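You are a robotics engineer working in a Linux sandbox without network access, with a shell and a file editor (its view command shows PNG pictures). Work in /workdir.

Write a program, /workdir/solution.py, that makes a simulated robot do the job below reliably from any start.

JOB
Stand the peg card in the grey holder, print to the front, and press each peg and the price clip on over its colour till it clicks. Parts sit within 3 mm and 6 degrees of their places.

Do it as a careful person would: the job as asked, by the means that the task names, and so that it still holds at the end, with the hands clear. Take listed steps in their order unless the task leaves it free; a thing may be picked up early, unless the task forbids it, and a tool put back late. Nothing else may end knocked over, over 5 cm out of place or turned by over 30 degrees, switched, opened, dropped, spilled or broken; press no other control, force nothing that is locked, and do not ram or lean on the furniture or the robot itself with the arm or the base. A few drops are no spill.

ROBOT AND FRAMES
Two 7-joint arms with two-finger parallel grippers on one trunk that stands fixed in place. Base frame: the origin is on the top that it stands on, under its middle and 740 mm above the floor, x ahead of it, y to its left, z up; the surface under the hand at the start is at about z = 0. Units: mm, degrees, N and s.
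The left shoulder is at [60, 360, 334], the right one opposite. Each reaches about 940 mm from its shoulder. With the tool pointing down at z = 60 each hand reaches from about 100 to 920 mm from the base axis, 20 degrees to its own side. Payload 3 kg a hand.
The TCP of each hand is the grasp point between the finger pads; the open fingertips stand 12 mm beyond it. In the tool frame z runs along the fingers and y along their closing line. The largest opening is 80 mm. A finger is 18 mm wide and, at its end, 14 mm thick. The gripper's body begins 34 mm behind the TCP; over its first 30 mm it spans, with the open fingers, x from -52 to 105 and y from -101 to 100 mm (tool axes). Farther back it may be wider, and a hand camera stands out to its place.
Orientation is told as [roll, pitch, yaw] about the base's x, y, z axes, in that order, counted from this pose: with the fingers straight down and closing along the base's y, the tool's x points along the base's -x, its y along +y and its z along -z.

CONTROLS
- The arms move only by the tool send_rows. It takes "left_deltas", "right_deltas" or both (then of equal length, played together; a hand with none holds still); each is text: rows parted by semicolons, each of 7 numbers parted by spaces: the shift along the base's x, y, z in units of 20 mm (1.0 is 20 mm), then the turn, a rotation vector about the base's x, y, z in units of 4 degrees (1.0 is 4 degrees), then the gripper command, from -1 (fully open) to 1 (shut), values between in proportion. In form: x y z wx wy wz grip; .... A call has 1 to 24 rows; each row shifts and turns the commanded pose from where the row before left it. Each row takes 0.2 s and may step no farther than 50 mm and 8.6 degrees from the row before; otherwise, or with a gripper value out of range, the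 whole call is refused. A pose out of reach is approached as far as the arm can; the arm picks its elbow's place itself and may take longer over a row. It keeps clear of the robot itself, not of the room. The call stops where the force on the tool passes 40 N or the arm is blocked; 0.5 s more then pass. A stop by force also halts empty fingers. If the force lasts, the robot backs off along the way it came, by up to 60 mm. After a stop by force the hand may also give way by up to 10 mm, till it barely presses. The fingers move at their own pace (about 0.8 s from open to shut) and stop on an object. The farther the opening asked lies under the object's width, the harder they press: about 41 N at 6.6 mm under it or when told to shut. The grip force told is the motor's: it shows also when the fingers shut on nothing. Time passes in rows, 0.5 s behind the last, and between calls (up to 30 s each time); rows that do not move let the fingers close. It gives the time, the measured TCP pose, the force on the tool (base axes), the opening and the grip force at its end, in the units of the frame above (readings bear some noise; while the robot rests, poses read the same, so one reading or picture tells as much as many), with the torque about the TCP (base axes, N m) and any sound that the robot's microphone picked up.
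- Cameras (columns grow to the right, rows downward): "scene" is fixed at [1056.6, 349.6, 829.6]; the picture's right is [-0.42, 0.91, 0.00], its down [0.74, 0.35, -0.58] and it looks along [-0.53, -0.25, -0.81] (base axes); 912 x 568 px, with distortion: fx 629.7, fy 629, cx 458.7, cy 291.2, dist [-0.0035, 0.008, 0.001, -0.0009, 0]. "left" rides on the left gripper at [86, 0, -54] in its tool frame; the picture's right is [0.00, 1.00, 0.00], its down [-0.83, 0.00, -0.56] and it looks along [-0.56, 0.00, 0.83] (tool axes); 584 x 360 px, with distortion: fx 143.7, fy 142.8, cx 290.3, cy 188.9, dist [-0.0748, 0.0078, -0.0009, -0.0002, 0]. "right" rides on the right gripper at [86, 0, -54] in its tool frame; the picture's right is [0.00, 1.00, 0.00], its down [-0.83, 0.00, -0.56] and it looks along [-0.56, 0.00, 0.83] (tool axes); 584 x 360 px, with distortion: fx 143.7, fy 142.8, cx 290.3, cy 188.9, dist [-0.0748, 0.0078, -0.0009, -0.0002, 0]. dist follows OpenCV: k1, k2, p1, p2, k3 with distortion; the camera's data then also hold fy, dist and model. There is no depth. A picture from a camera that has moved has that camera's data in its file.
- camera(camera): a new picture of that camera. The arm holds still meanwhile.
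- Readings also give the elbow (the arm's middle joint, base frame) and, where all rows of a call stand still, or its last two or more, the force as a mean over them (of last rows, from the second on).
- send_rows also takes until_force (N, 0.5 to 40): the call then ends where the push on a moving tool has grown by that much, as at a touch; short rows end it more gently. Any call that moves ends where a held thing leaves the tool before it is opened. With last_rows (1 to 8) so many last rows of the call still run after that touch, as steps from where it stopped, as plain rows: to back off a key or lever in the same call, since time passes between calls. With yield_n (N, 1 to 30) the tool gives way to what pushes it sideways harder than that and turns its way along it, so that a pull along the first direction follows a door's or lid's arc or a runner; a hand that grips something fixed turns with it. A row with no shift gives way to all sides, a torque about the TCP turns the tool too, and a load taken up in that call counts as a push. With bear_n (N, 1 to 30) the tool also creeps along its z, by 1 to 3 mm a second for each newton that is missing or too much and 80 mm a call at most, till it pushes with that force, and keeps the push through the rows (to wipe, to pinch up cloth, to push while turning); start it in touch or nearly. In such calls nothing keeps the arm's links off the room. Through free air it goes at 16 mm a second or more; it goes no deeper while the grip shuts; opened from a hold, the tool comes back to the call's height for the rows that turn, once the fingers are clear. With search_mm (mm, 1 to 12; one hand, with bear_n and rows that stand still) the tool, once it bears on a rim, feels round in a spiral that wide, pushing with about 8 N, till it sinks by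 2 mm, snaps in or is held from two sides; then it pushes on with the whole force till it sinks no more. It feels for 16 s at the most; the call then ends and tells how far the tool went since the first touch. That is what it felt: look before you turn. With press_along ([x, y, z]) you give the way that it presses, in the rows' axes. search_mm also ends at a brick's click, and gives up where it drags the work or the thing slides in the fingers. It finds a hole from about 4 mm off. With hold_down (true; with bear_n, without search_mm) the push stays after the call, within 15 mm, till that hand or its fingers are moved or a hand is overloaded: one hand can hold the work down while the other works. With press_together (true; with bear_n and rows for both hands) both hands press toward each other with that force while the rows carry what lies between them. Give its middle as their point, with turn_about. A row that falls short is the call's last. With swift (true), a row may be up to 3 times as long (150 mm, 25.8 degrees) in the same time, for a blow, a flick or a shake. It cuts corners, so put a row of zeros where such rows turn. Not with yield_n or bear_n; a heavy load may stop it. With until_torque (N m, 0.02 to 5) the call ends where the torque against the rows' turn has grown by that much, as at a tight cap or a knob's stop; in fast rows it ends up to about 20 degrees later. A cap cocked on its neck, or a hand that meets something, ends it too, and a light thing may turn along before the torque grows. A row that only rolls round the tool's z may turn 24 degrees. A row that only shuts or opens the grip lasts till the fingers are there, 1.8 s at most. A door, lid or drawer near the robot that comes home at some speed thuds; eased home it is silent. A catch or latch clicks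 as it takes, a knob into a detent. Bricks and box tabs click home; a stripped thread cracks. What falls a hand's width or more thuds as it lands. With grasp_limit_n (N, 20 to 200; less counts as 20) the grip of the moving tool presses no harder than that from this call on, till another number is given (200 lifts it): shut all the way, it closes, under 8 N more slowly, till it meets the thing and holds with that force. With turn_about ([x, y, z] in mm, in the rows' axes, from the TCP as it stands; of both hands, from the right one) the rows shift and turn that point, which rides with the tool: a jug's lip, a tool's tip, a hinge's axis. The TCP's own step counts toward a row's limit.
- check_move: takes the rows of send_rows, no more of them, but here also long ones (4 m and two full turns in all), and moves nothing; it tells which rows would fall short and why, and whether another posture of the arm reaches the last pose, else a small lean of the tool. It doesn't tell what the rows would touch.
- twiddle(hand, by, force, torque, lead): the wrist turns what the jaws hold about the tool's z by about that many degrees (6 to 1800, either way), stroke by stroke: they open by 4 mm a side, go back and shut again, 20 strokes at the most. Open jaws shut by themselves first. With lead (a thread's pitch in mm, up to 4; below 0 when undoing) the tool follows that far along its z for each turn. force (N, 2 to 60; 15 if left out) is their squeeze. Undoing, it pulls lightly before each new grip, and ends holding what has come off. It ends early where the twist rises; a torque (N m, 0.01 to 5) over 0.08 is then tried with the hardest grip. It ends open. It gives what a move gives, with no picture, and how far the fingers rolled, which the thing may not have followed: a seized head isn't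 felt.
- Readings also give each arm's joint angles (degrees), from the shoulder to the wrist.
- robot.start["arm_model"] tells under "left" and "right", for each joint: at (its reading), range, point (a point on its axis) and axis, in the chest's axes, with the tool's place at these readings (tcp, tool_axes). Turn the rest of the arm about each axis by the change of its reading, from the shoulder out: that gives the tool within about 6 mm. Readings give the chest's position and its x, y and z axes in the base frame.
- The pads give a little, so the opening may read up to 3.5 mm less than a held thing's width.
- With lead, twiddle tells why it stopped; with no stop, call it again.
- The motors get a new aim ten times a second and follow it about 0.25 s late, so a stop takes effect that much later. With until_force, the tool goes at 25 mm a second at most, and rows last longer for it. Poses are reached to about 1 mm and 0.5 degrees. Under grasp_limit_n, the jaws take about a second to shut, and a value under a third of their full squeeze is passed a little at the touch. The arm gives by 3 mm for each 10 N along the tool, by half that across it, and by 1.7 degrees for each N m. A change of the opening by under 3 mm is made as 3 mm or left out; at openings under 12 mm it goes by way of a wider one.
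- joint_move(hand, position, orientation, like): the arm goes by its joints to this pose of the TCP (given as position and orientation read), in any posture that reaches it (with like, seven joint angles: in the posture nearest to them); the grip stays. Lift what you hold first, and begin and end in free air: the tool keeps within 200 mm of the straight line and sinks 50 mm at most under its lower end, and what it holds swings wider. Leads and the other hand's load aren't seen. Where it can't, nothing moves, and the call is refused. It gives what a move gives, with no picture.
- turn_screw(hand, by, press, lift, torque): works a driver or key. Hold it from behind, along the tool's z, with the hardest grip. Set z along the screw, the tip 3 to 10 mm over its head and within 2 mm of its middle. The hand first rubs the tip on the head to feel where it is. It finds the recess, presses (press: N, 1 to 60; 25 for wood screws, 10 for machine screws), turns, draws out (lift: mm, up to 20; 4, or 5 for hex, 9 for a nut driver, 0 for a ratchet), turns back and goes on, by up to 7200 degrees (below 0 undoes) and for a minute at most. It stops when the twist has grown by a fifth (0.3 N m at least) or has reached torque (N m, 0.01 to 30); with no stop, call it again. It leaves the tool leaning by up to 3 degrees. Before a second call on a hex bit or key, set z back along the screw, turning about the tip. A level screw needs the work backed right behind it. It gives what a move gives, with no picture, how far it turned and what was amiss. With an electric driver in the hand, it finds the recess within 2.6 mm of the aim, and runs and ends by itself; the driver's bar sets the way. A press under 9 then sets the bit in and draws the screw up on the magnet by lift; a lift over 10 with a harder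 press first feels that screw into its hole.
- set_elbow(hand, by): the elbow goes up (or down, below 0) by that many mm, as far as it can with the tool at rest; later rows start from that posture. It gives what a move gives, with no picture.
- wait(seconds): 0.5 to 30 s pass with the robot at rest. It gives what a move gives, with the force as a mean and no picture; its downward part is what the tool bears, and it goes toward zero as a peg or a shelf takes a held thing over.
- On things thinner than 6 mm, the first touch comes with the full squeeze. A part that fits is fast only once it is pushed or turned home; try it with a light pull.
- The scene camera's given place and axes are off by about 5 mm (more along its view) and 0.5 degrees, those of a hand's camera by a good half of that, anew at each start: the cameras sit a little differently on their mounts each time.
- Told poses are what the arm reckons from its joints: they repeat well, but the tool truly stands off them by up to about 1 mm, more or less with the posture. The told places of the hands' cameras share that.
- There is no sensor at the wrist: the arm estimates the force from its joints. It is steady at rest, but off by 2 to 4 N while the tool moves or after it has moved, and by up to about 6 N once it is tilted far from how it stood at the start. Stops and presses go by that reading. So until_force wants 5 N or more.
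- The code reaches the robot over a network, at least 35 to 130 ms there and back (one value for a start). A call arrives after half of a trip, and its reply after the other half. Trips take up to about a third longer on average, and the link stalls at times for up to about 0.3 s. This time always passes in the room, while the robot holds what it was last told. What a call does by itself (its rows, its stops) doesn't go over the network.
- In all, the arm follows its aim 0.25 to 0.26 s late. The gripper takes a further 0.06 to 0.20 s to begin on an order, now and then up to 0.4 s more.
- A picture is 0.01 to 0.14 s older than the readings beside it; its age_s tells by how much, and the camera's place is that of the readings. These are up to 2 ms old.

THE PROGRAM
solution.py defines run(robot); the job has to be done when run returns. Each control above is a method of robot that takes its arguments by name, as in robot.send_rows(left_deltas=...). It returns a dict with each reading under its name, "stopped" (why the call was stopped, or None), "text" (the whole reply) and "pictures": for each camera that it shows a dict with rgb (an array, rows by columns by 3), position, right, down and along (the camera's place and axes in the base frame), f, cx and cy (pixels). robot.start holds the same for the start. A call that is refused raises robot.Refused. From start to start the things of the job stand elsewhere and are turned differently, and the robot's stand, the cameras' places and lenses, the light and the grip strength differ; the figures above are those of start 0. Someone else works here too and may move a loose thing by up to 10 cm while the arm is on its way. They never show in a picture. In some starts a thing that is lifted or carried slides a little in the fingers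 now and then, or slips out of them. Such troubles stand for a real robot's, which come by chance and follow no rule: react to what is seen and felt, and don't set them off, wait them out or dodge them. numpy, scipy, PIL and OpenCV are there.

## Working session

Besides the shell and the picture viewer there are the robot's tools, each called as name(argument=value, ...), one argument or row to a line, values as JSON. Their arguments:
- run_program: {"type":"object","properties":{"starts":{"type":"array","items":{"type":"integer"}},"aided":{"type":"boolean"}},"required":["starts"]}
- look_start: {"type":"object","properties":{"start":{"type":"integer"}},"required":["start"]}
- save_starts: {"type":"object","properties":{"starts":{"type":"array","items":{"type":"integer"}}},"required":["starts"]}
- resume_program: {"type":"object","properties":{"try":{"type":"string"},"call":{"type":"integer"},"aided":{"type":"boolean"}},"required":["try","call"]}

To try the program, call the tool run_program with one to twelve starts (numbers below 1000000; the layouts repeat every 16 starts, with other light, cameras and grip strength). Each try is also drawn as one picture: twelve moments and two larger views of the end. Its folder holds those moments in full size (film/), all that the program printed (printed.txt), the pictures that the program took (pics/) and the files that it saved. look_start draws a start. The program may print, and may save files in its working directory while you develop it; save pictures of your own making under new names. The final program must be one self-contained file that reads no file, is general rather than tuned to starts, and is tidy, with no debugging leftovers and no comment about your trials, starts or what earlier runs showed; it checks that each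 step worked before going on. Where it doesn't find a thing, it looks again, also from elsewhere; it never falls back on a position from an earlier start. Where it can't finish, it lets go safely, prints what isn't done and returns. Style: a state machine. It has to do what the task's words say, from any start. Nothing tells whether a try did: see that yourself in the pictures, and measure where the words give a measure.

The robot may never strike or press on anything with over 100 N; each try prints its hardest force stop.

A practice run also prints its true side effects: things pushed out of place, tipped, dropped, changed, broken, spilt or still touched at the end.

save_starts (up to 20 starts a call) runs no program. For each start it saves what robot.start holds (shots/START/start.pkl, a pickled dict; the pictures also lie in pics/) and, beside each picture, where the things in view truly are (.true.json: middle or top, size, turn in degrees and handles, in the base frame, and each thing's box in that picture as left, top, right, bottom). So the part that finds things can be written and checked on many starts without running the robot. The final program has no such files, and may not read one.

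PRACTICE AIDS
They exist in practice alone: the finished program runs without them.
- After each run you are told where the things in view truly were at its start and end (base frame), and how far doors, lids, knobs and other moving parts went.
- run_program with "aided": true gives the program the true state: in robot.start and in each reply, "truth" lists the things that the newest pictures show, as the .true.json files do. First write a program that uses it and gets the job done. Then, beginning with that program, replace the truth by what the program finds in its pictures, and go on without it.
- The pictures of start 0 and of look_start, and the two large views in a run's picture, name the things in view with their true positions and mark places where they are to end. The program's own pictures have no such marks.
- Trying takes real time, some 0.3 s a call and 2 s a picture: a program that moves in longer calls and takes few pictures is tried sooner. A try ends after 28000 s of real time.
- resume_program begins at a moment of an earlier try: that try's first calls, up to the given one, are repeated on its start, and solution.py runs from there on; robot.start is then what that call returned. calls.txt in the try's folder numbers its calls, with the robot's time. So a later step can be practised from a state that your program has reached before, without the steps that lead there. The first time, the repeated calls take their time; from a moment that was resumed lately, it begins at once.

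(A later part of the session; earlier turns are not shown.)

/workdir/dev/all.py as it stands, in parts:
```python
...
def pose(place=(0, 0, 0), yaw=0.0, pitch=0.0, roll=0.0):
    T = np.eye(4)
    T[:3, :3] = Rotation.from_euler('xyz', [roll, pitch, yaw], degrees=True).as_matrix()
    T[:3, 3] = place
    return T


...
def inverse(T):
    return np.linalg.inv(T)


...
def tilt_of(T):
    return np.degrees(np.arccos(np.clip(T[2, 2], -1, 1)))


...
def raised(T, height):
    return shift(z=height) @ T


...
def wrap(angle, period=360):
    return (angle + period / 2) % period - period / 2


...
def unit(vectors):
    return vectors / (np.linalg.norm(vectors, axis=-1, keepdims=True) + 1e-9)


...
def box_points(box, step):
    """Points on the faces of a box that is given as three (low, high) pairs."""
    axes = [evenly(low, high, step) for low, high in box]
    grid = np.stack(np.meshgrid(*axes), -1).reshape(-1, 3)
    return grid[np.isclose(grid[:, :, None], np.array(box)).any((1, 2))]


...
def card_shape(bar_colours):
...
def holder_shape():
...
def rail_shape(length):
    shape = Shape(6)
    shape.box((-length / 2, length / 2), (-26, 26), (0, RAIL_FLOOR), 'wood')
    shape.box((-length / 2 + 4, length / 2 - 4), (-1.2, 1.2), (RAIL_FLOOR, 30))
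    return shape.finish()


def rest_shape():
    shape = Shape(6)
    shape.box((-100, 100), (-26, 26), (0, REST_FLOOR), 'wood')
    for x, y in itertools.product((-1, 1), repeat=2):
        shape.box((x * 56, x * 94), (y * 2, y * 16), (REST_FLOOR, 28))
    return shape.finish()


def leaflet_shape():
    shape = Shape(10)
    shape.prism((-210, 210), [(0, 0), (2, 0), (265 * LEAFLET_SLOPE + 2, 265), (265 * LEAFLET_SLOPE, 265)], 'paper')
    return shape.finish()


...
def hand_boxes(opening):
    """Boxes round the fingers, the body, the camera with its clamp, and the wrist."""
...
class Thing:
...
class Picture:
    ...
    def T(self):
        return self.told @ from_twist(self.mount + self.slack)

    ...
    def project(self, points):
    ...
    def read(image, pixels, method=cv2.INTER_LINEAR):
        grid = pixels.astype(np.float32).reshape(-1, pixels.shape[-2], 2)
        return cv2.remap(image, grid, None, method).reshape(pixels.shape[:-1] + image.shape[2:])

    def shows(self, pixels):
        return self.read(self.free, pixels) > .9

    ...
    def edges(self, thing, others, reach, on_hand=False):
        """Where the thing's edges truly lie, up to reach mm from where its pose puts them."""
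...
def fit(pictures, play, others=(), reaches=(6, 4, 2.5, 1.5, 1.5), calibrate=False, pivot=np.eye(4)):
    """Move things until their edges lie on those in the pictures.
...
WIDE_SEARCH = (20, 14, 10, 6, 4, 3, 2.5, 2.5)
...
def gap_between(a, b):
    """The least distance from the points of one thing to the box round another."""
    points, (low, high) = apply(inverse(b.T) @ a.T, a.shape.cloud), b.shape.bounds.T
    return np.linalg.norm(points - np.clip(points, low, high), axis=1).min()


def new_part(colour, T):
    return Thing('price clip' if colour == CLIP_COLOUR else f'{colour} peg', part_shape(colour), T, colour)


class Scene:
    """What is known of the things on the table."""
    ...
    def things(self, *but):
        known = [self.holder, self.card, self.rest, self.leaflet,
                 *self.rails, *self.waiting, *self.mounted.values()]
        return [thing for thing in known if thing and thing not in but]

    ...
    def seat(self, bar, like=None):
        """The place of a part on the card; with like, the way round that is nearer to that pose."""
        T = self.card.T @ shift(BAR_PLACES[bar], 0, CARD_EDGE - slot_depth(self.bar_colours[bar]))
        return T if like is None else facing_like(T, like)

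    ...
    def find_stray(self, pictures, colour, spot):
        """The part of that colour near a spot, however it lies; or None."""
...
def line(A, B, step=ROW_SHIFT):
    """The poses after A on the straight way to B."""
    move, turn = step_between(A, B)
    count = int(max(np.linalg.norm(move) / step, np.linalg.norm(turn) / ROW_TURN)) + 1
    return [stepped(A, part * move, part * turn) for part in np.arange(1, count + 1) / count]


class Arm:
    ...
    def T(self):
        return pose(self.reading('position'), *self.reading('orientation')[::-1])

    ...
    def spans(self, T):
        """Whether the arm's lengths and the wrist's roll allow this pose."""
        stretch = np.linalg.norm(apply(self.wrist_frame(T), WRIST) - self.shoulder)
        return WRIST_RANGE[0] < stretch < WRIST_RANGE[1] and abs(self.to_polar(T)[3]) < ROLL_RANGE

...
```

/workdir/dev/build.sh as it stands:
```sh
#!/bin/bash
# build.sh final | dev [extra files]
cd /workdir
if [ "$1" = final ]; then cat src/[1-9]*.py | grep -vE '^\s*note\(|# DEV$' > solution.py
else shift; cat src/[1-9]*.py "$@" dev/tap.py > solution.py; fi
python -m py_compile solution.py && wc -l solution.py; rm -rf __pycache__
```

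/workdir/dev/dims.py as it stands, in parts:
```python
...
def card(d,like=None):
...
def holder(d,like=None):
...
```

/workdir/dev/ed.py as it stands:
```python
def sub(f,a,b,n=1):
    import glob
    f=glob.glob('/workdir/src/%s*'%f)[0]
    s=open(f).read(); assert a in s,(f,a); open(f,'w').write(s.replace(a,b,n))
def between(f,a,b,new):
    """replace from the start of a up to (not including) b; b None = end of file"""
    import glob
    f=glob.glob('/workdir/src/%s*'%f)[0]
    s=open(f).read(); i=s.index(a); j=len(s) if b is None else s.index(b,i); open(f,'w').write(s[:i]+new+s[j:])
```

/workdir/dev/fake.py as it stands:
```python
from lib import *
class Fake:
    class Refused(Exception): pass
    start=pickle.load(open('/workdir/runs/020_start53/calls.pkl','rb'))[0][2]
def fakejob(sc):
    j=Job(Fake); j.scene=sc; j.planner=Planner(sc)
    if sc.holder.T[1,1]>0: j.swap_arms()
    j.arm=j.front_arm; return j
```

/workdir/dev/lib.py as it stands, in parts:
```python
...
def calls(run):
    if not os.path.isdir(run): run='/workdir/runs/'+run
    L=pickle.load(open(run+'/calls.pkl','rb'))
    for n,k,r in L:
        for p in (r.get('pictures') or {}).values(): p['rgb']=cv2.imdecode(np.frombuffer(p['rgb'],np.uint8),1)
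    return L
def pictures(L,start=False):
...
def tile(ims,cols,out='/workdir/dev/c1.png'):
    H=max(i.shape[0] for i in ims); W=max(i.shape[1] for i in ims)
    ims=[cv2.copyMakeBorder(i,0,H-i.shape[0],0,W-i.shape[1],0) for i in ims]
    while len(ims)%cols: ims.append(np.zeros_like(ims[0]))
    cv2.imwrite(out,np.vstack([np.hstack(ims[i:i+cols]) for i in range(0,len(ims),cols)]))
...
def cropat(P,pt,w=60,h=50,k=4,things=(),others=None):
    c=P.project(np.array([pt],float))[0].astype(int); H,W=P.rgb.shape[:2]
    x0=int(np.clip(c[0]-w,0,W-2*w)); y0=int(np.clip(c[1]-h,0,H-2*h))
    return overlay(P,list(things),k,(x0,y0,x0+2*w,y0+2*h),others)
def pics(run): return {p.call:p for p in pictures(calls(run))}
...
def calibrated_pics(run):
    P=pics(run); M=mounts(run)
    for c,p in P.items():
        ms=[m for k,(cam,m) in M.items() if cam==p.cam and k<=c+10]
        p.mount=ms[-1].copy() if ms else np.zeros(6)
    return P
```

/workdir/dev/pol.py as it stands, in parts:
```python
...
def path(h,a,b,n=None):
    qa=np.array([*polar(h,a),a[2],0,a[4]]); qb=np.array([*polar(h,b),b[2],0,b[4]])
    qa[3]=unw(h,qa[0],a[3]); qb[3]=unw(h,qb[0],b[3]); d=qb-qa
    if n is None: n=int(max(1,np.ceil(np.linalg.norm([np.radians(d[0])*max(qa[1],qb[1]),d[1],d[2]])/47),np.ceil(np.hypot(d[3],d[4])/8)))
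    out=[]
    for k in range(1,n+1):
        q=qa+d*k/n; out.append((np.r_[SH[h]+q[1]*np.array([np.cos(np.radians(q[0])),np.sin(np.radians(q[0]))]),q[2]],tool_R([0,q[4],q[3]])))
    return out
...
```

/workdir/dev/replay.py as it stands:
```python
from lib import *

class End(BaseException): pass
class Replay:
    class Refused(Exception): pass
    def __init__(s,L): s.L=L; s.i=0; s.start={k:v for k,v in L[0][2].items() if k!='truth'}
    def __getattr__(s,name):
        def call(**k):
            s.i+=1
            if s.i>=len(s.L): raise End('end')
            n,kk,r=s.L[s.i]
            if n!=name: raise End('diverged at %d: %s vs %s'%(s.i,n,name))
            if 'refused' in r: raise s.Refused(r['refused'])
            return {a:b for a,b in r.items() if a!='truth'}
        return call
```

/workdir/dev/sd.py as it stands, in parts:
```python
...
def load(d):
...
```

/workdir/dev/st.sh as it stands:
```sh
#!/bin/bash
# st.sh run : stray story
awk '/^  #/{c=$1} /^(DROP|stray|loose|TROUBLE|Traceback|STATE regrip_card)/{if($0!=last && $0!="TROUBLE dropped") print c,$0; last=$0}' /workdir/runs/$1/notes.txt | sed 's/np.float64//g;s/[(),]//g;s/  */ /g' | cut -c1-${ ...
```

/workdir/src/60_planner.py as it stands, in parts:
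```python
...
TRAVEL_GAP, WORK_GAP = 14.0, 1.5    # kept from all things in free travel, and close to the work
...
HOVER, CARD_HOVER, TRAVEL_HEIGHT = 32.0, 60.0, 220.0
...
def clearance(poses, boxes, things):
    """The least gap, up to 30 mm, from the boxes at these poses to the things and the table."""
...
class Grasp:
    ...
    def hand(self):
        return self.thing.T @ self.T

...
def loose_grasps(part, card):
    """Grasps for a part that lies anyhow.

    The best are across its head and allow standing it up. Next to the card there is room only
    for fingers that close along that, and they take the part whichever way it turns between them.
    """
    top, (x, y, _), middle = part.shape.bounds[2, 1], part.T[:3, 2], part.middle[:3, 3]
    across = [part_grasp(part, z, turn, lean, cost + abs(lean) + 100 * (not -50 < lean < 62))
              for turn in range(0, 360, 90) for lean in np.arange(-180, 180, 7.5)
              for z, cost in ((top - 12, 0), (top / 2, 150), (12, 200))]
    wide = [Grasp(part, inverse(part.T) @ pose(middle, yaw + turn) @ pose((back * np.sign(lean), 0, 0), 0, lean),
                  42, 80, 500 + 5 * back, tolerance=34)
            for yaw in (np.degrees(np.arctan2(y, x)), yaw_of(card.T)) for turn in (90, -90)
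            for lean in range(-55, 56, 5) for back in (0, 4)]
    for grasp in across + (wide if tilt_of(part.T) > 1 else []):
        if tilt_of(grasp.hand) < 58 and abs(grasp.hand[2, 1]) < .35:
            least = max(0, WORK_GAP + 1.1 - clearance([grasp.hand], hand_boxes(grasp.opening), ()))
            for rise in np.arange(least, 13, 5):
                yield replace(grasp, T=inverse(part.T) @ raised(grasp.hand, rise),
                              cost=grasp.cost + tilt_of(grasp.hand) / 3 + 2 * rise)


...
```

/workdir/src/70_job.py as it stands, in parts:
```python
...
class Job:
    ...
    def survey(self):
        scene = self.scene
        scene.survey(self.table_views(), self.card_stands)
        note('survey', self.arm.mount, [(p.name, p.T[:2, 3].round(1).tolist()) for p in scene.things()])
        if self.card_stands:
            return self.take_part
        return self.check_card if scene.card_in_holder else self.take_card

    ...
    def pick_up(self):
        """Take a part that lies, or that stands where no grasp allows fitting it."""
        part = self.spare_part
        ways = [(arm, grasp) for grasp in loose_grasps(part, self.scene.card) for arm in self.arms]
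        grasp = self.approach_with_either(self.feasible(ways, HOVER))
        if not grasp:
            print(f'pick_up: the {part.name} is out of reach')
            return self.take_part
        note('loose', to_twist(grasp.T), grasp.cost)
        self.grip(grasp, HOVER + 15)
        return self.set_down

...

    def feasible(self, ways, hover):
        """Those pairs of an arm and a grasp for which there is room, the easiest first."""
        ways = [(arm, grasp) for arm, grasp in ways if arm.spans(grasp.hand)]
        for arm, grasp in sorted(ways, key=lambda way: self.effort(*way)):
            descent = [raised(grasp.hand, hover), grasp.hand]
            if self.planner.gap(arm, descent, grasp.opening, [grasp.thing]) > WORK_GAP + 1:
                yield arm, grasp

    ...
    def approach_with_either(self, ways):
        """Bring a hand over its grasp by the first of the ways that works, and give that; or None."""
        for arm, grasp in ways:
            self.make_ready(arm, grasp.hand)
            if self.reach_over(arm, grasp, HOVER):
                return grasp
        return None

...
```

```bash
cd /workdir && python dev/rep.py 024; grep -h "^hover yellow" runs/024*/notes.txt; dev/st.sh 024_start3202 160; grep -n -B8 -A3 "held thing left" runs/024_start3202/notes.txt | head -20 | cut -c1-170; grep -B3 "is not where" runs/024_start1602/notes.txt | head -4 | cut -c1-150
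```

```text
024_start1602 L2 calls 859 surv 9 regrip 2 clicked 12 sup 0.79 worst [0.7 0.5 8.7 0.6 1.1 0.2] leansup 0.67 [('', 0.09)]
     #366 TROUBLE the yellow peg is not where it was
     #424 TROUBLE no yellow part is in sight
     #471 TROUBLE the yellow peg is not where it was
     #529 TROUBLE no yellow part is in sight
     #576 TROUBLE the yellow peg is not where it was
     #634 TROUBLE no yellow part is in sight
     #681 TROUBLE the yellow peg is not where it was
     #739 TROUBLE no yellow part is in sight
024_start3202 L2 calls 553 surv 2 regrip 1 clicked 12 sup 0.82 worst [0.8 1.  9.7 0.6 1.2 0.5] leansup 0.83 [('', 0.27)]
     #156 inhand 0.98 [ 0.    0.26  3.67 -0.1   2.81 -0.19] 2.0
     #386 thud
     #386 TROUBLE the right hand did not arrive: stopped in row 9 (right hand): the held thing left the tool; the commanded pose is now the measured one
024_start3218 L2 calls 503 surv 1 regrip 3 clicked 13 sup 0.84 worst [1.2 0.6 0.6 0.4 1.4 0.3] leansup 0.77 [('', 0.56)]
     #474 inhand 0.94 [-0.03 -0.48  0.49 -0.27  7.95  0.32] 2.0
hover yellow peg 0.93 [ 0.2   0.59 -0.   -0.    0.    0.16] [ 0.   0.  59.5  0.  25.   0. ]
hover yellow peg 1.0 [ 0.36  0.06  0.   -0.    0.   -0.06] [ 0.   0.  59.5  0.  18.   0. ]
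hover yellow peg 0.15 [ 0.54  0.12 -0.    0.   -0.   -0.18] [ 7.   0.  59.5  0.  46.   0. ]
hover yellow peg 0.46 [ 0.99 -0.61  0.   -0.   -0.   -0.06] [ 7.   0.  59.5  0.  46.   0. ]
hover yellow peg 0.21 [ 1.04  0.01 -0.    0.   -0.   -0.24] [ 7.   0.  59.5  0.  46.   0. ]
hover yellow peg 0.33 [ 0.9   0.1  -0.    0.   -0.   -0.04] [ 7.   0.  59.5  0.  46.   0. ]
hover yellow peg 0.35 [ 0.85  0.11 -0.    0.   -0.    0.08] [ 7.   0.  59.5  0.  46.   0. ]
hover yellow peg 0.53 [ 0.82 -0.86  0.   -0.   -0.   -0.13] [ 7.   0.  59.5  0.  46.   0. ]
hover yellow peg 0.4 [ 1.03 -0.59  0.   -0.   -0.   -0.01] [ 7.   0.  59.5  0.  46.   0. ]
hover yellow peg 0.4 [ 1.06 -0.23 -0.    0.   -0.   -0.08] [ 7.   0.  59.5  0.  46.   0. ]
hover yellow peg 0.93 [ 1.01 -0.2  -0.    0.    0.   -0.16] [ 0.   0.  59.5  0.  25.   0. ]
hover yellow peg 0.92 [ 0.98 -0.93  0.    0.    0.   -0.17] [ 0.   0.  59.5  0.  18.   0. ]
hover yellow peg 1.0 [ 0.4  -0.98 -0.    0.    0.   -0.07] [ 7.   0.  59.5  0.  46.   0. ]
hover yellow peg 0.89 [ 1.24  0.44  0.    0.    0.   -0.11] [ 0.   0.  59.5  0.  18.   0. ]
hover yellow peg 0.95 [ 1.22  0.29 -0.    0.    0.   -0.27] [ 0.    0.   61.83  0.   32.    0.  ]
hover yellow peg 0.68 [ 0.58  0.25 -0.   -0.   -0.   -0.03] [ 7.   0.  59.5  0.  46.   0. ]
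#386 TROUBLE the right hand did not arrive: stopped in row 9 right hand: the held thing left the tool; the commanded pose is now the measured one
#433 stray green [0.9] [ 487.53 -132.45 8.99] [-0.99 -0.09 0.05] [-0.02 -0.3 -0.95]
#491 stray green [0.85] [ 487.06 -132.11 9.32] [ 1. 0.05 -0.01] [ 0.05 -0.87 0.49]
#501 stray green [0.91] [ 487.4 -131.72 8.1 ] [-1. -0.05 0.01] [ 0.03 -0.67 -0.74]
#511 stray green [0.89] [ 487.29 -133.04 9.54] [ 0.99 0.09 -0.05] [0.04 0.09 1. ]
#521 stray green [0.87] [ 487.53 -133. 9.21] [ 0.99 0.09 -0.05] [0.04 0.07 1. ]
#531 stray green [0.87] [ 487.21 -132.04 8.91] [-1. -0.05 -0. ] [ 0.03 -0.68 -0.73]
#541 stray green [0.89] [ 487.39 -132.01 8.97] [-1. -0.05 -0. ] [ 0.03 -0.69 -0.73]
490-  #380 camera right
491-hover green peg 0.95 [-0.26  0.04 -0.   -0.    0.   -0.02] [ 0.    0.   64.17  0.   39.    0.  ]
492-  #381 t414 r [618.6, -200.6, 100.0] [0.2, 38.6, 6.0] F [0.5, 1.1, -1.0] w 31.9 0.0   
493-  #382 t416 r [617.6, -199.8, 76.5] [-0.1, 39.3, 5.9] F [1.1, 0.7, 0.2] w 31.9 0.1 {'until_force': 9}  
494-  #383 t417 r [617.8, -199.3, 76.3] [0.0, 39.3, 5.9] F [0.3, 0.8, 0.4] w 15.9 40.8   
495-  #384 t418 r [617.7, -199.4, 108.3] [0.0, 39.3, 5.9] F [-0.8, 1.3, -1.5] w 15.9 41.3   
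496-STATE slide_on 10
497-  #385 check every row is in reach
498:  #386 t421 r [534.9, -108.4, 227.3] [-0.5, 38.8, 0.5] F [-0.4, 0.7, 0.3] w 0.0 31.8  thud stopped in row 9 (right hand): the held thing left the tool; the commanded 
499:TROUBLE the right hand did not arrive: stopped in row 9 (right hand): the held thing left the tool; the commanded pose is now the measured one
500-STATE recover 10
501-  #387 camera scene
502-  #388 t422 r [534.8, -108.4, 227.2] [-0.4, 38.8, 0.6] F [0.2, 0.9, -0.1] w 32.0 0.0   
  #365 t396 r [187.3, -338.0, 105.0] [-0.2, 45.9, 28.3] F [-2.0, -1.3, -1.2] w 32.8 0.0   
  #366 camera right
hover yellow peg 0.15 [ 0.54  0.12 -0.    0.   -0.   -0.18] [ 7.   0.  59.5  0.  46.   0. ]
TROUBLE the yellow peg is not where it was
```

```bash
cd /workdir/dev && cat > t4.py <<'E'
from lib import *
ims=[]
for run in ('024_start1602','024_start3202','024_start3218'):
    N=open('/workdir/runs/%s/notes.txt'%run).read().split('\n')
    i=[k for k,l in enumerate(N) if l.startswith('hover yellow') and '[ 7. ' in l][0]
    c=int(N[i-1].split()[0][1:]); P=pics(run)[c]
    ims.append(cropat(P,(181,-341,60),70,60,3))
    print(run,np.median(P.rgb/np.maximum(P.data['rgb'],1),axis=(0,1)))
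P=pics('024_start3202'); cs=[c for c in P if 424<=c<=433]; print(cs)
for c in cs[-3:]: ims.append(cropat(P[c],(488,-133,9),70,60,3))
tile(ims,3)
E
python t4.py
```

```text
024_start1602 [1.53 1.74 3.23]
024_start3202 [1.08 1.22 1.62]
024_start3218 [1.19 1.34 1.56]
[424, 427, 430, 433]
```

View /workdir/dev/c1.png

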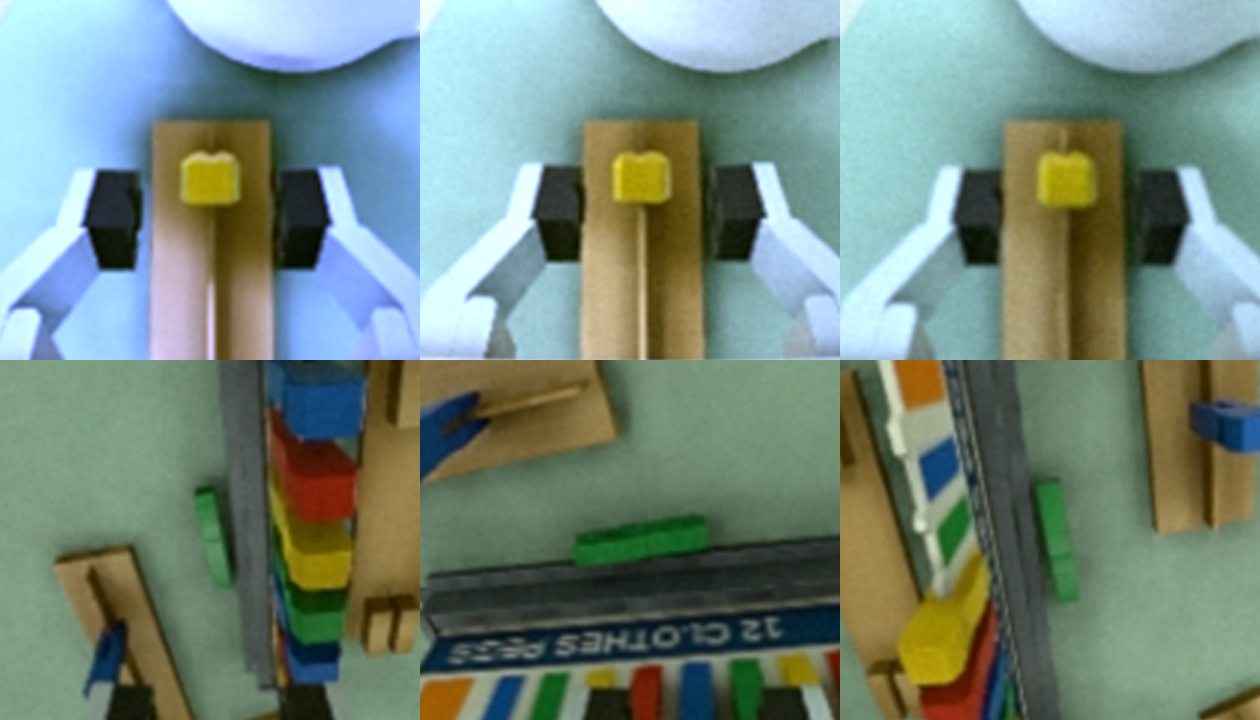

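```bash
cd /workdir/dev && cat sd.py t2.py; cat > t5.py <<'E'
from lib import *
for run in ('024_start1602','024_start3202','021_start3214'):
    P=pictures(calls(run)); print(run)
    cam=P[6].cam
    g=np.array([np.median(p.rgb/np.maximum(p.data['rgb'],1),axis=(0,1)) for p in P if p.cam==cam][:44])
    print(g[:,1]);print(g[:,0]/g[:,1]);print(g[:,2]/g[:,1])
E
python t5.py
```

```text
"""dataset of close views: replays the runs and pickles the arguments of find_stray"""
import sys,pickle,os,glob,importlib.util
from replay import *
def dataset(runs):
    out=[]
    for run in runs:
        N=open('/workdir/runs/%s/notes.txt'%run).read().split('\n'); P=calibrated_pics(run); cams=[]; sv=None; sc=None; last=[]
        for l in N:
            m=re.match(r'  #(\d+) camera (left|right)',l)
            if m: cams.append(int(m[1]))
            if l.startswith('survey') and sc is None:
                sc=Scene(); ps=[copy(P[c]) for c in cams[-4:]]
                for p in ps: p.mount=ps[0].mount
                sc.survey(ps,False); sc.card.T=sc.card_seat; sc.waiting=[]; sc.card.riders=()
            if l.startswith('card '): sc.card.T=sc.card_seat@from_twist(np.array(l.split('[')[1][:-1].split(),float))
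            if l.startswith('stray'):
                colour=l.split()[1]; mid=np.array(l.split('] [')[1].split(),float); ps=[P[c] for c in cams[-3:]]
                if any(c==colour and np.linalg.norm(m-mid)<8 for c,m in last): continue
                last.append((colour,mid))
                tr=list({(t['name'],tuple(np.round(np.array(t['centre'])/4))):t for p in ps for t in p.truth if ('peg' in t['name'] or 'clip' in t['name']) and 'card' not in t['name'] and 'rail' not in t['name']}.values())
                t=min((t for t in tr if (colour if colour!='orange' else 'clip') in t['name']),key=lambda t:np.linalg.norm(t['centre']-mid))
                others=[(u['name'].split()[0].replace('price','orange'),u) for u in tr if np.linalg.norm(np.subtract(u['centre'],t['centre']))>5 and u['tilt']<5]
                out.append(dict(run=run,call=cams[-1],colour=colour,mid=mid,pics=[(p.data,p.mount,p.hand,p.opening) for p in ps],truth=t,others=others,
                    scene=dict(holder=sc.holder.T,card=sc.card.T,rest=sc.rest.T,leaflet=sc.leaflet.T,bars=sc.bar_colours,rails=[(r.shape.bounds[0,1]*2,r.T) for r in sc.rails])))
    return out
def load(d):
    s=d['scene']; sc=Scene(); sc.bar_colours=s['bars']
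    sc.holder=Thing('holder',holder_shape(),s['holder']); sc.card=Thing('card',card_shape(s['bars']),s['card']); sc.rest=Thing('rest',rest_shape(),s['rest']); sc.leaflet=Thing('leaflet',leaflet_shape(),s['leaflet'])
    sc.rails=[Thing('rail',rail_shape(l),T) for l,T in s['rails']]; sc.card.riders=sc.mounted.values()
    for c,u in d['others']:
        p=new_part(c,np.eye(4)); p.T=pose(u['centre'],u['yaw'])@inverse(p.middle)
        if u['centre'][2]>100: sc.mounted[int(np.abs(BAR_PLACES-(inverse(sc.card.T)@p.T)[0,3]).argmin())]=p
        else: sc.waiting.append(p)
    return sc,[Picture(a,m.copy(),h,o) for a,m,h,o in d['pics']]
if __name__=='__main__':
    D=dataset([os.path.basename(r) for r in sorted(glob.glob('/workdir/runs/%s*'%sys.argv[1]))]); pickle.dump(D,open('sd%s.pkl'%sys.argv[1],'wb'))
    for i,d in enumerate(D): print(i,d['run'][9:],d['call'],d['colour'],d['truth']['centre'],d['truth']['tilt'],d['truth']['yaw'],(d['mid']-d['truth']['centre']).round(1))
from sd import *
from fake import *
from multiprocessing import Pool
D=pickle.load(open('sd020.pkl','rb'))
def one(i):
    d=D[i]; sc,P=load(d); t=d['truth']; c=np.array(t['centre'])
    spot=c+np.random.default_rng(i).normal(0,6,3); spot[2]=130 if c[2]>90 else 8
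    p=sc.find_stray(P,d['colour'],spot); j=fakejob(sc); a=j.front_arm; R=[]
    for g in loose_grasps(p,sc.card):
        R.append((clearance(line(raised(g.hand,32),g.hand,9),hand_boxes(g.opening),sc.things()),g))
    out=['%d rel %s'%(i,apply(inverse(sc.card_seat),p.middle[:3,3]))]
    for gap,g in sorted(R,key=lambda x:-x[0]+x[1].cost/500)[:2]+sorted(R,key=lambda x:x[1].cost)[:3]:
        per=sorted((round(clearance([raised(g.hand,z)for z in(0,16,32)],b[None],[t]),1),k,t.name) for k,b in enumerate(hand_boxes(g.opening)) for t in sc.things())[:1]
        out.append('   %.1f cost %d tilt %d w %d spans %s full %.1f %s'%(gap,g.cost,tilt_of(g.hand),g.width,[b.spans(g.hand)*1 for b in (a,j.back_arm)],j.planner.gap(a,[raised(g.hand,32),g.hand],g.opening),per))
    return '\n'.join(out)
if __name__=='__main__':
    cv2.setNumThreads(1)
    for l in Pool(2).map(one,[0,21,22,27,36]): print(l.replace('np.float64','').replace('np.int64',''))
024_start1602
[1.08 1.12 1.09 1.02 1.07 1.07 1.16 1.05 1.17 1.15 1.1  1.05 1.07 1.12 1.12 1.13 1.03 1.02 1.1  1.1  1.04 1.28 0.91 1.07 1.31 1.16 1.1  1.06 1.12 1.18 1.29 1.15 1.1  1.12 1.07 1.07 1.1  1.1  1.74
 0.99 1.01 1.11 1.04 1.73]
[0.96 0.96 0.96 0.94 0.95 0.96 0.93 0.91 0.91 0.92 0.92 0.92 0.92 0.92 0.93 0.94 0.93 0.94 0.95 0.96 0.97 0.97 0.96 0.95 0.85 0.94 0.96 0.95 0.97 0.95 0.96 0.96 0.97 0.94 0.94 0.95 0.95 0.94 0.88
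 0.95 0.95 0.93 0.95 0.89]
[1.01 1.01 1.   1.   1.   0.99 1.01 1.01 1.01 1.01 1.   1.01 1.02 1.01 1.01 1.   1.   1.   1.01 1.01 1.03 1.04 0.99 1.   1.04 1.   1.   0.99 1.02 1.   1.07 1.01 1.   0.99 0.99 1.   1.   1.   1.86
 1.   1.   0.99 1.   1.89]
024_start3202
[0.85 0.91 0.9  0.79 0.99 0.85 0.94 0.95 0.84 0.95 0.84 0.86 0.86 0.88 0.86 0.95 0.9  0.92 0.99 0.93 1.08 1.11 0.88 0.93 0.98 1.   0.88 0.89 0.99 0.88 1.1  0.9  0.84 0.93 0.82 0.87 0.92 0.9  1.22
 0.88 0.83 0.84 0.84 0.84]
[0.94 0.95 0.94 0.94 0.94 0.94 0.93 0.92 0.92 0.92 0.91 0.92 0.91 0.91 0.92 0.92 0.92 0.94 0.94 0.94 0.95 0.95 0.95 0.94 0.82 0.94 0.94 0.93 0.95 0.94 0.93 0.94 0.95 0.94 0.93 0.94 0.94 0.94 0.89
 0.93 0.92 0.94 0.94 0.94]
[1.04 1.04 1.03 1.02 1.03 1.02 1.04 1.03 1.03 1.04 1.03 1.03 1.04 1.04 1.03 1.03 1.03 1.03 1.04 1.04 1.07 1.07 1.03 1.03 1.04 1.04 1.02 1.03 1.04 1.03 1.08 1.03 1.03 1.03 1.01 1.03 1.03 1.03 1.33
 1.03 1.04 1.03 1.03 1.02]
021_start3214
[1.02 0.96 0.97 0.95 1.01 1.02 1.02 1.07 1.17 1.14 1.1  1.06 0.99 1.03 1.08 1.03 1.04 1.02 1.01 1.03 0.93 0.9  1.07 1.01 1.03 1.03 1.02 1.05 1.08 0.97 1.07 0.99 1.02 0.95 1.07 0.96 1.05 0.95 1.
 1.07 0.98 0.97 1.   1.16]
[0.86 0.86 0.86 0.87 0.87 0.87 0.84 0.84 0.84 0.84 0.84 0.83 0.84 0.84 0.84 0.85 0.85 0.86 0.86 0.85 0.87 0.87 0.87 0.87 0.87 0.85 0.86 0.87 0.87 0.87 0.86 0.87 0.87 0.87 0.87 0.86 0.87 0.87 0.86
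 0.87 0.87 0.86 0.86 0.86]
[1.09 1.08 1.07 1.07 1.08 1.08 1.1  1.1  1.11 1.11 1.1  1.1  1.11 1.1  1.1  1.09 1.09 1.08 1.08 1.07 1.07 1.06 1.08 1.07 1.08 1.06 1.08 1.06 1.07 1.07 1.07 1.07 1.07 1.07 1.08 1.06 1.07 1.07 1.07
 1.06 1.07 1.07 1.07 1.09]
```

```bash
cd /workdir && python - <<'E'
import sys; sys.path.insert(0,'dev')
from ed import *
between('30',"        pixels = self.project(box_points(((150, 900)","        if len(top) > 30",'''        pixels = self.project(box_points(((60, 900), (-390, 390), (0, 0)), 15))
        colours = self.read(self.rgb, pixels)[self.shows(pixels)]
        red, _, blue = colours.T / (colours[:, 1] + 1)
        top = colours[(red + blue > 1.2) & (red + blue < 1.82) & (np.abs(red - blue) < .42)]
''')
between('30',"        view = unit(eye - points)","        out = unit(np.cross",'''        view, tangent = unit(eye - points), shape.tangent @ R.T
        facing, other = np.sum(shape.face @ R.T * view, 1), np.sum(shape.other_face @ R.T * view, 1)
        keep = np.where(shape.outline, facing * other < 0, facing > .15) & (np.abs(np.sum(tangent * view, 1)) < .97)
        keep = np.flatnonzero(keep & (self.shows(self.project(points)) | on_hand))
        points, tangent = points[keep], tangent[keep]
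''')
E
cd dev; cat > t4.py <<'E'
from lib import *
import re
for run in ('024_start1602','024_start3202','024_start3218'):
    N=open('/workdir/runs/%s/notes.txt'%run).read().split('\n'); PP=calibrated_pics(run)
    for i in [k for k,l in enumerate(N) if l.startswith('hover yellow') and '[ 7. ' in l][:3]:
        c=int(N[i-1].split()[0][1:]); P=PP[c]
        p=new_part('yellow',pose((180.7,-341.2,12),28.3))
        print(run,np.median(P.rgb/np.maximum(P.data['rgb'],1),axis=(0,1)),fit([P],{p:(4,4,0,0,0,1)})[p],p.T[:3,3],len(P.edges(p,(),1.5).points))
E
python t4.py; cat > t6.py <<'E'
from fake import *
run='024_start3202'
P=pictures(calls(run)); R=[p for p in P if p.cam=='right']
fit(R[:2],{},(),WIDE_SEARCH,calibrate=True)
sc=Scene(); sc.survey(R[2:6],False); sc.card.T=sc.card_seat
sc.waiting=[p for p in sc.waiting if p.colour=='orange' or (p.colour=='blue' and abs(p.T[0,3]-547)<5)]
for b in range(10): sc.mounted[b]=new_part(sc.bar_colours[b],sc.seat(b))
p=sc.find_stray([q for q in R if q.call in(427,430,433)],'green',np.array([488,-133,8.])); print(p.middle,sc.holder.T)
j=fakejob(sc); a=j.front_arm; Rr=[]
for g in loose_grasps(p,sc.card):
    Rr.append((clearance(line(raised(g.hand,32),g.hand,9),hand_boxes(g.opening),sc.things()),g))
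for gap,g in sorted(Rr,key=lambda x:-x[0]+x[1].cost/500)[:8]:
    per=sorted((round(clearance([raised(g.hand,z)for z in(0,16,32)],b[None],[t]),1),k,t.name) for k,b in enumerate(hand_boxes(g.opening)) for t in sc.things())[:2]
    print(('   %.1f cost %d tilt %d w %d z %.1f spans %s full %.1f %s'%(gap,g.cost,tilt_of(g.hand),g.width,g.hand[2,3],[b.spans(g.hand)*1 for b in (a,j.back_arm)],j.planner.gap(a,[raised(g.hand,32),g.hand],g.opening),per)).replace('np.float64','').replace('np.int64',''))
E
python t6.py
```

```text
024_start1602 [1.14 1.19 1.17] 1.0 [ 180.87 -340.99   12.  ] 21
024_start1602 [1.11 1.16 1.14] 1.0 [ 181.15 -341.14   12.  ] 21
024_start1602 [1.15 1.2  1.19] 0.8571428571428571 [ 180.84 -340.67   12.  ] 21
024_start3202 [0.81 0.87 0.88] 1.0 [ 181.04 -341.63   12.  ] 22
024_start3218 [0.89 0.92 0.89] 1.0 [ 180.75 -341.95   12.  ] 21
[[  -0.1    -0.02   -1.    487.53]
 [   0.94   -0.34   -0.09 -132.39]
 [  -0.34   -0.94    0.05    8.31]
 [   0.      0.      0.      1.  ]] [[  1.     0.     0.   450.1 ]
 [ -0.     1.    -0.   -99.69]
 [ -0.     0.     1.    -0.  ]
 [  0.     0.     0.     1.  ]]
   0.5 cost 546 tilt 24 w 42 z 17.3 spans [(1), (0)] full 0.5 [((0.5), 6, 'blue peg'), ((1.0), 7, 'blue peg')]
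   0.0 cost 512 tilt 0 w 42 z 14.6 spans [(1), (1)] full 0.0 [((0.0), 3, 'holder'), ((0.0), 6, 'blue peg')]
   0.0 cost 512 tilt 0 w 42 z 14.6 spans [(1), (0)] full 0.0 [((0.0), 0, 'holder'), ((0.0), 6, 'blue peg')]
   0.0 cost 512 tilt 0 w 42 z 14.6 spans [(1), (0)] full 0.0 [((0.0), 6, 'blue peg'), ((0.0), 6, 'card')]
   0.0 cost 512 tilt 0 w 42 z 14.6 spans [(0), (1)] full 0.0 [((0.0), 6, 'blue peg'), ((0.0), 6, 'card')]
   0.0 cost 515 tilt 4 w 42 z 15.3 spans [(1), (0)] full 0.0 [((0.0), 0, 'holder'), ((0.0), 6, 'blue peg')]
   0.0 cost 515 tilt 4 w 42 z 15.3 spans [(1), (0)] full 0.0 [((0.0), 6, 'blue peg'), ((0.0), 6, 'green peg')]
   0.0 cost 515 tilt 4 w 42 z 15.3 spans [(0), (1)] full 0.0 [((0.0), 6, 'blue peg'), ((0.0), 6, 'green peg')]
```

```bash
cd /workdir/dev && sed -i "s/^for b in range(10):/sc.waiting=[]\nfor b in [*range(10),11,12]:/" t6.py && python t6.py | tail -8; sed -n '/#491 camera/,/#501 camera/p' ../runs/024_start3202/notes.txt | cut -c1-170 | head -20
```

```text
   1.0 cost 546 tilt 24 w 42 z 17.3 spans [(1), (0)] full 1.0 [((1.0), 7, 'blue peg'), ((1.0), 7, 'red peg')]
   0.0 cost 512 tilt 0 w 42 z 14.6 spans [(1), (1)] full 0.0 [((0.0), 3, 'holder'), ((0.0), 6, 'blue peg')]
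   0.0 cost 512 tilt 0 w 42 z 14.6 spans [(1), (0)] full 0.0 [((0.0), 0, 'holder'), ((0.0), 6, 'blue peg')]
   0.0 cost 512 tilt 0 w 42 z 14.6 spans [(1), (0)] full 0.0 [((0.0), 6, 'blue peg'), ((0.0), 6, 'blue peg')]
   0.0 cost 512 tilt 0 w 42 z 14.6 spans [(0), (1)] full 0.0 [((0.0), 6, 'blue peg'), ((0.0), 6, 'blue peg')]
   0.0 cost 515 tilt 4 w 42 z 15.3 spans [(1), (0)] full 0.0 [((0.0), 0, 'holder'), ((0.0), 6, 'blue peg')]
   0.0 cost 515 tilt 4 w 42 z 15.3 spans [(1), (0)] full 0.0 [((0.0), 6, 'blue peg'), ((0.0), 6, 'blue peg')]
   0.0 cost 515 tilt 4 w 42 z 15.3 spans [(0), (1)] full 0.0 [((0.0), 6, 'blue peg'), ((0.0), 6, 'blue peg')]
  #491 camera right
stray green [0.85] [ 487.06 -132.11    9.32] [ 1.    0.05 -0.01] [ 0.05 -0.87  0.49]
STATE pick_up 10
STATE take_part 10
STATE search 10
STATE examine 10
  #492 check every row is in reach
  #493 t573 r [469.7, -127.0, 179.3] [-0.2, 0.2, -9.9] F [0.7, 0.4, 0.1] w 26.7 0.1   
  #494 t574 r [467.9, -126.9, 179.5] [-0.2, 0.0, -17.2] F [0.5, 1.6, 0.2] w 26.7 0.0   
  #495 camera right
  #496 check every row is in reach
  #497 t578 r [481.1, -150.9, 139.2] [0.0, 0.1, 72.6] F [0.0, 0.7, 0.4] w 26.7 0.1   
  #498 camera right
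  #499 check every row is in reach
  #500 t582 r [506.1, -137.5, 179.1] [0.1, 0.1, 162.5] F [0.7, 0.8, -0.1] w 26.7 0.2   
  #501 camera right
```

```bash
cd /workdir && python - <<'E'
import sys; sys.path.insert(0,'dev')
from ed import *
sub('60',"for lean in range(-55, 56, 5) for back in (0, 4)]","for lean in range(-54, 55, 3) for back in (0, 3, 6)]")
E
cd dev; time python t6.py | tail -8 | head -4;  python t2.py
```

```text
   2.0 cost 555 tilt 23 w 42 z 17.2 spans [(1), (0)] full 2.0 [((2.1), 7, 'blue peg'), ((2.1), 7, 'red peg')]
   1.2 cost 557 tilt 26 w 42 z 17.4 spans [(1), (0)] full 1.2 [((1.2), 8, 'rail'), ((2.6), 0, 'blue peg')]
   1.0 cost 557 tilt 26 w 42 z 17.4 spans [(1), (0)] full 1.0 [((1.0), 8, 'rail'), ((2.1), 0, 'holder')]
   0.5 cost 555 tilt 23 w 42 z 17.2 spans [(1), (0)] full 0.5 [((0.5), 7, 'yellow peg'), ((1.5), 0, 'holder')]
0 rel [-109.51  -49.12   -0.27]
   2.6 cost 524 tilt 18 w 42 spans [(1), (0)] full 2.6 [((2.6), 0, 'blue peg')]
   2.6 cost 525 tilt 20 w 42 spans [(1), (0)] full 2.6 [((2.6), 0, 'blue peg')]
   0.0 cost 205 tilt 17 w 16 spans [(1), (1)] full 0.0 [((0.0), 6, 'card')]
   0.0 cost 205 tilt 17 w 16 spans [(1), (1)] full 0.0 [((0.0), 6, 'card')]
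   0.0 cost 209 tilt 10 w 16 spans [(1), (1)] full 0.0 [((0.0), 6, 'card')]
21 rel [-168.69  -99.91    0.81]
   7.6 cost 531 tilt 18 w 42 spans [(0), (1)] full 7.6 [((7.6), 0, 'blue peg')]
   7.6 cost 531 tilt 18 w 42 spans [(0), (1)] full 7.6 [((7.6), 0, 'blue peg')]
   0.0 cost 72 tilt 52 w 11 spans [(1), (1)] full 0.0 [((0.0), 6, 'card')]
   0.0 cost 77 tilt 44 w 11 spans [(1), (1)] full 0.0 [((0.0), 6, 'card')]
   0.0 cost 87 tilt 29 w 11 spans [(1), (1)] full 0.0 [((0.0), 6, 'blue peg')]
22 rel [-52.05 -21.07  25.8 ]
   7.5 cost 564 tilt 42 w 42 spans [(1), (0)] full 5.9 [((5.9), 3, 'green peg')]
   7.3 cost 563 tilt 39 w 42 spans [(1), (0)] full 6.4 [((6.4), 3, 'green peg')]
   0.0 cost 8 tilt 24 w 11 spans [(1), (0)] full 0.0 [((0.0), 0, 'card')]
   0.0 cost 8 tilt 24 w 11 spans [(0), (1)] full 0.0 [((0.0), 0, 'blue peg')]
   0.0 cost 13 tilt 17 w 11 spans [(1), (0)] full 0.0 [((0.0), 0, 'card')]
27 rel [-118.47 -105.66   -1.93]
   2.6 cost 518 tilt 3 w 42 spans [(1), (1)] full 2.6 [((2.6), 0, 'blue peg')]
   2.6 cost 520 tilt 6 w 42 spans [(1), (1)] full 2.6 [((2.6), 0, 'blue peg')]
   0.0 cost 517 tilt 0 w 42 spans [(1), (1)] full 0.0 [((0.0), 9, 'blue peg')]
   0.0 cost 517 tilt 0 w 42 spans [(1), (0)] full 0.0 [((0.0), 3, 'rail')]
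   0.0 cost 517 tilt 0 w 42 spans [(0), (1)] full 0.0 [((0.0), 0, 'rail')]
36 rel [-142.69  -31.36   -1.15]
   0.0 cost 210 tilt 10 w 16 spans [(1), (1)] full 0.0 [((0.0), 0, 'holder')]
   0.0 cost 210 tilt 10 w 16 spans [(1), (1)] full 0.0 [((0.0), 3, 'holder')]
   0.0 cost 210 tilt 10 w 16 spans [(1), (1)] full 0.0 [((0.0), 0, 'holder')]
   0.0 cost 210 tilt 10 w 16 spans [(1), (1)] full 0.0 [((0.0), 3, 'holder')]
   0.0 cost 214 tilt 6 w 16 spans [(1), (1)] full 0.0 [((0.0), 0, 'holder')]
real	0m14.232s
user	0m14.238s
sys	0m0.391s
```

```bash
cd /workdir/dev && cat > scenes.py <<'E'
from fake import *
def build():
    S={}
    for r in sorted(glob.glob('/workdir/runs/0[12]*_start*'),reverse=True):
        s=int(r.split('start')[1]); 
        if s%16 in S or not os.path.exists(r+'/notes.txt'): continue
        cams=[]
        for l in open(r+'/notes.txt'):
            m=re.match(r'  #(\d+) camera (left|right)',l)
            if m: cams.append(int(m[1]))
            if l.startswith('survey'): break
        else: continue
        P=calibrated_pics(os.path.basename(r)); ps=[P[c] for c in cams[-4:]]
        for p in ps: p.mount=ps[0].mount
        sc=Scene(); sc.survey(ps,False)
        S[s%16]=dict(holder=sc.holder.T,rest=sc.rest.T,leaflet=sc.leaflet.T,bars=sc.bar_colours,rails=[(r.shape.bounds[0,1]*2,r.T) for r in sc.rails],parts=[(p.colour,p.T) for p in sc.waiting]); print(r,s%16,len(sc.waiting))
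    pickle.dump(S,open('scenes.pkl','wb'))
def scene(l):
    s=pickle.load(open('/workdir/dev/scenes.pkl','rb'))[l]; sc=Scene(); sc.bar_colours=s['bars']
    sc.holder=Thing('holder',holder_shape(),s['holder']); sc.card=Thing('card',card_shape(s['bars']),sc.card_seat); sc.rest=Thing('rest',rest_shape(),s['rest']); sc.leaflet=Thing('leaflet',leaflet_shape(),s['leaflet'])
    sc.rails=[Thing('rail',rail_shape(l),T) for l,T in s['rails']]; sc.card.riders=sc.mounted.values()
    sc.waiting=[new_part(c,T) for c,T in s['parts']]
    return sc
if __name__=='__main__': build()
E
python scenes.py
```

```text
/workdir/runs/024_start3218 2 13
/workdir/runs/021_start3214 14 13
/workdir/runs/021_start3212 12 13
/workdir/runs/021_start3209 9 13
/workdir/runs/021_start3208 8 13
/workdir/runs/021_start3207 7 13
/workdir/runs/021_start3206 6 13
/workdir/runs/021_start1601 1 13
/workdir/runs/020_start53 5 13
/workdir/runs/020_start51 3 13
/workdir/runs/020_start48 0 13
/workdir/runs/019_start1613 13 13
/workdir/runs/019_start1611 11 13
/workdir/runs/019_start1604 4 13
/workdir/runs/016_start800015 15 13
/workdir/runs/016_start700010 10 13
```

```bash
cd /workdir/dev && cat > mc.py <<'E'
from scenes import *
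from multiprocessing import Pool
def case(i,clip=False):
    rng=np.random.default_rng(i); sc=scene(i%16); sc.waiting=[]; miss=12 if clip else int(rng.integers(0,12))
    for b in range(13):
        if b!=miss: sc.mounted[b]=new_part(sc.bar_colours[b],sc.seat(b))
    p=new_part(sc.bar_colours[miss],np.eye(4)); M=p.middle
    while True:
        sp=90 if clip else rng.choice([0,90]); z=p.shape.bounds[int(sp>0),1]
        p.T=sc.holder.T@pose((rng.uniform(-170,170),rng.uniform(-100,100),z),rng.uniform(0,360),90)@pose(yaw=sp)@inverse(M)
        tree=KDTree(np.vstack([t.cloud for t in sc.things()]))
        if tree.query(p.cloud)[0].min()>3.2 and all(gap_between(p,t)>0 for t in sc.rails+[sc.rest,sc.holder]): break
    sc.waiting=[p]; return sc,p
def one(i):
    sc,p=case(i); j=fakejob(sc); best=(0,0)
    ways=[(a,g) for g in loose_grasps(p,sc.card) for a in j.arms if a.spans(g.hand)]
    for a,g in sorted(ways,key=lambda w:w[1].cost):
        if clearance([g.hand],hand_boxes(g.opening),sc.things(p))<=best[0]: continue
        best=max(best,(j.planner.gap(a,[raised(g.hand,32),g.hand],g.opening,[p]),g.cost))
        if best[0]>2.5: break
    R=inverse(sc.holder.T)@p.middle
    return i,i%16,R[0,3],R[1,3],wrap(np.degrees(np.arctan2(R[1,2],R[0,2])),180),*best
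if __name__=='__main__':
    cv2.setNumThreads(1)
    R=np.array(Pool(2).map(one,range(160)))
    print('head',(R[:,6]<140)[R[:,5]>2.5].sum(),'ok',(R[:,5]>2.5).sum(),'tight',((R[:,5]>.7)&(R[:,5]<=2.5)).sum()); print(R[R[:,5]<=2.5].round(1))
E
time OMP_NUM_THREADS=1 python mc.py
```

```text
head 28 ok 149 tight 5
[[  45.    13.    95.    59.2   34.1    0.4  527.5]
 [  51.     3.  -138.7  -66.    -5.1    0.9  528.7]
 [  55.     7.    86.1   40.8  -19.     0.9  551.7]
 [  69.     5.   157.1   44.3    4.1    2.2  541.5]
 [  92.    12.   121.5  -93.     1.     0.5  554.8]
 [  94.    14.    98.2   44.4   16.5    0.   563.5]
 [  97.     1.    83.8  -93.3   17.6    0.   477.8]
 [ 104.     8.    86.3   47.   -31.4    2.4  550.1]
 [ 123.    11.  -126.6  -48.5    1.1    0.6  533.5]
 [ 125.    13.    95.3   57.3  -46.4    2.1  527.5]
 [ 130.     2.   -14.8  -98.1    2.4    0.5  528.4]]
real	1m36.141s
user	3m5.772s
sys	0m0.168s
```

```bash
cd /workdir && python - <<'E'
import sys; sys.path.insert(0,'dev')
from ed import *
sub('70',"self.approach_with_either(self.feasible(ways, HOVER))","self.approach_with_either(way for room in (2.5, 1.5, .3) for way in self.feasible(ways, HOVER, room))")
sub('70',"def feasible(self, ways, hover):","def feasible(self, ways, hover, room=WORK_GAP + 1):")
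sub('70',"[grasp.thing]) > WORK_GAP + 1:","[grasp.thing]) > room:")
E
dev/build.sh dev
```

```text
1805 solution.py
```

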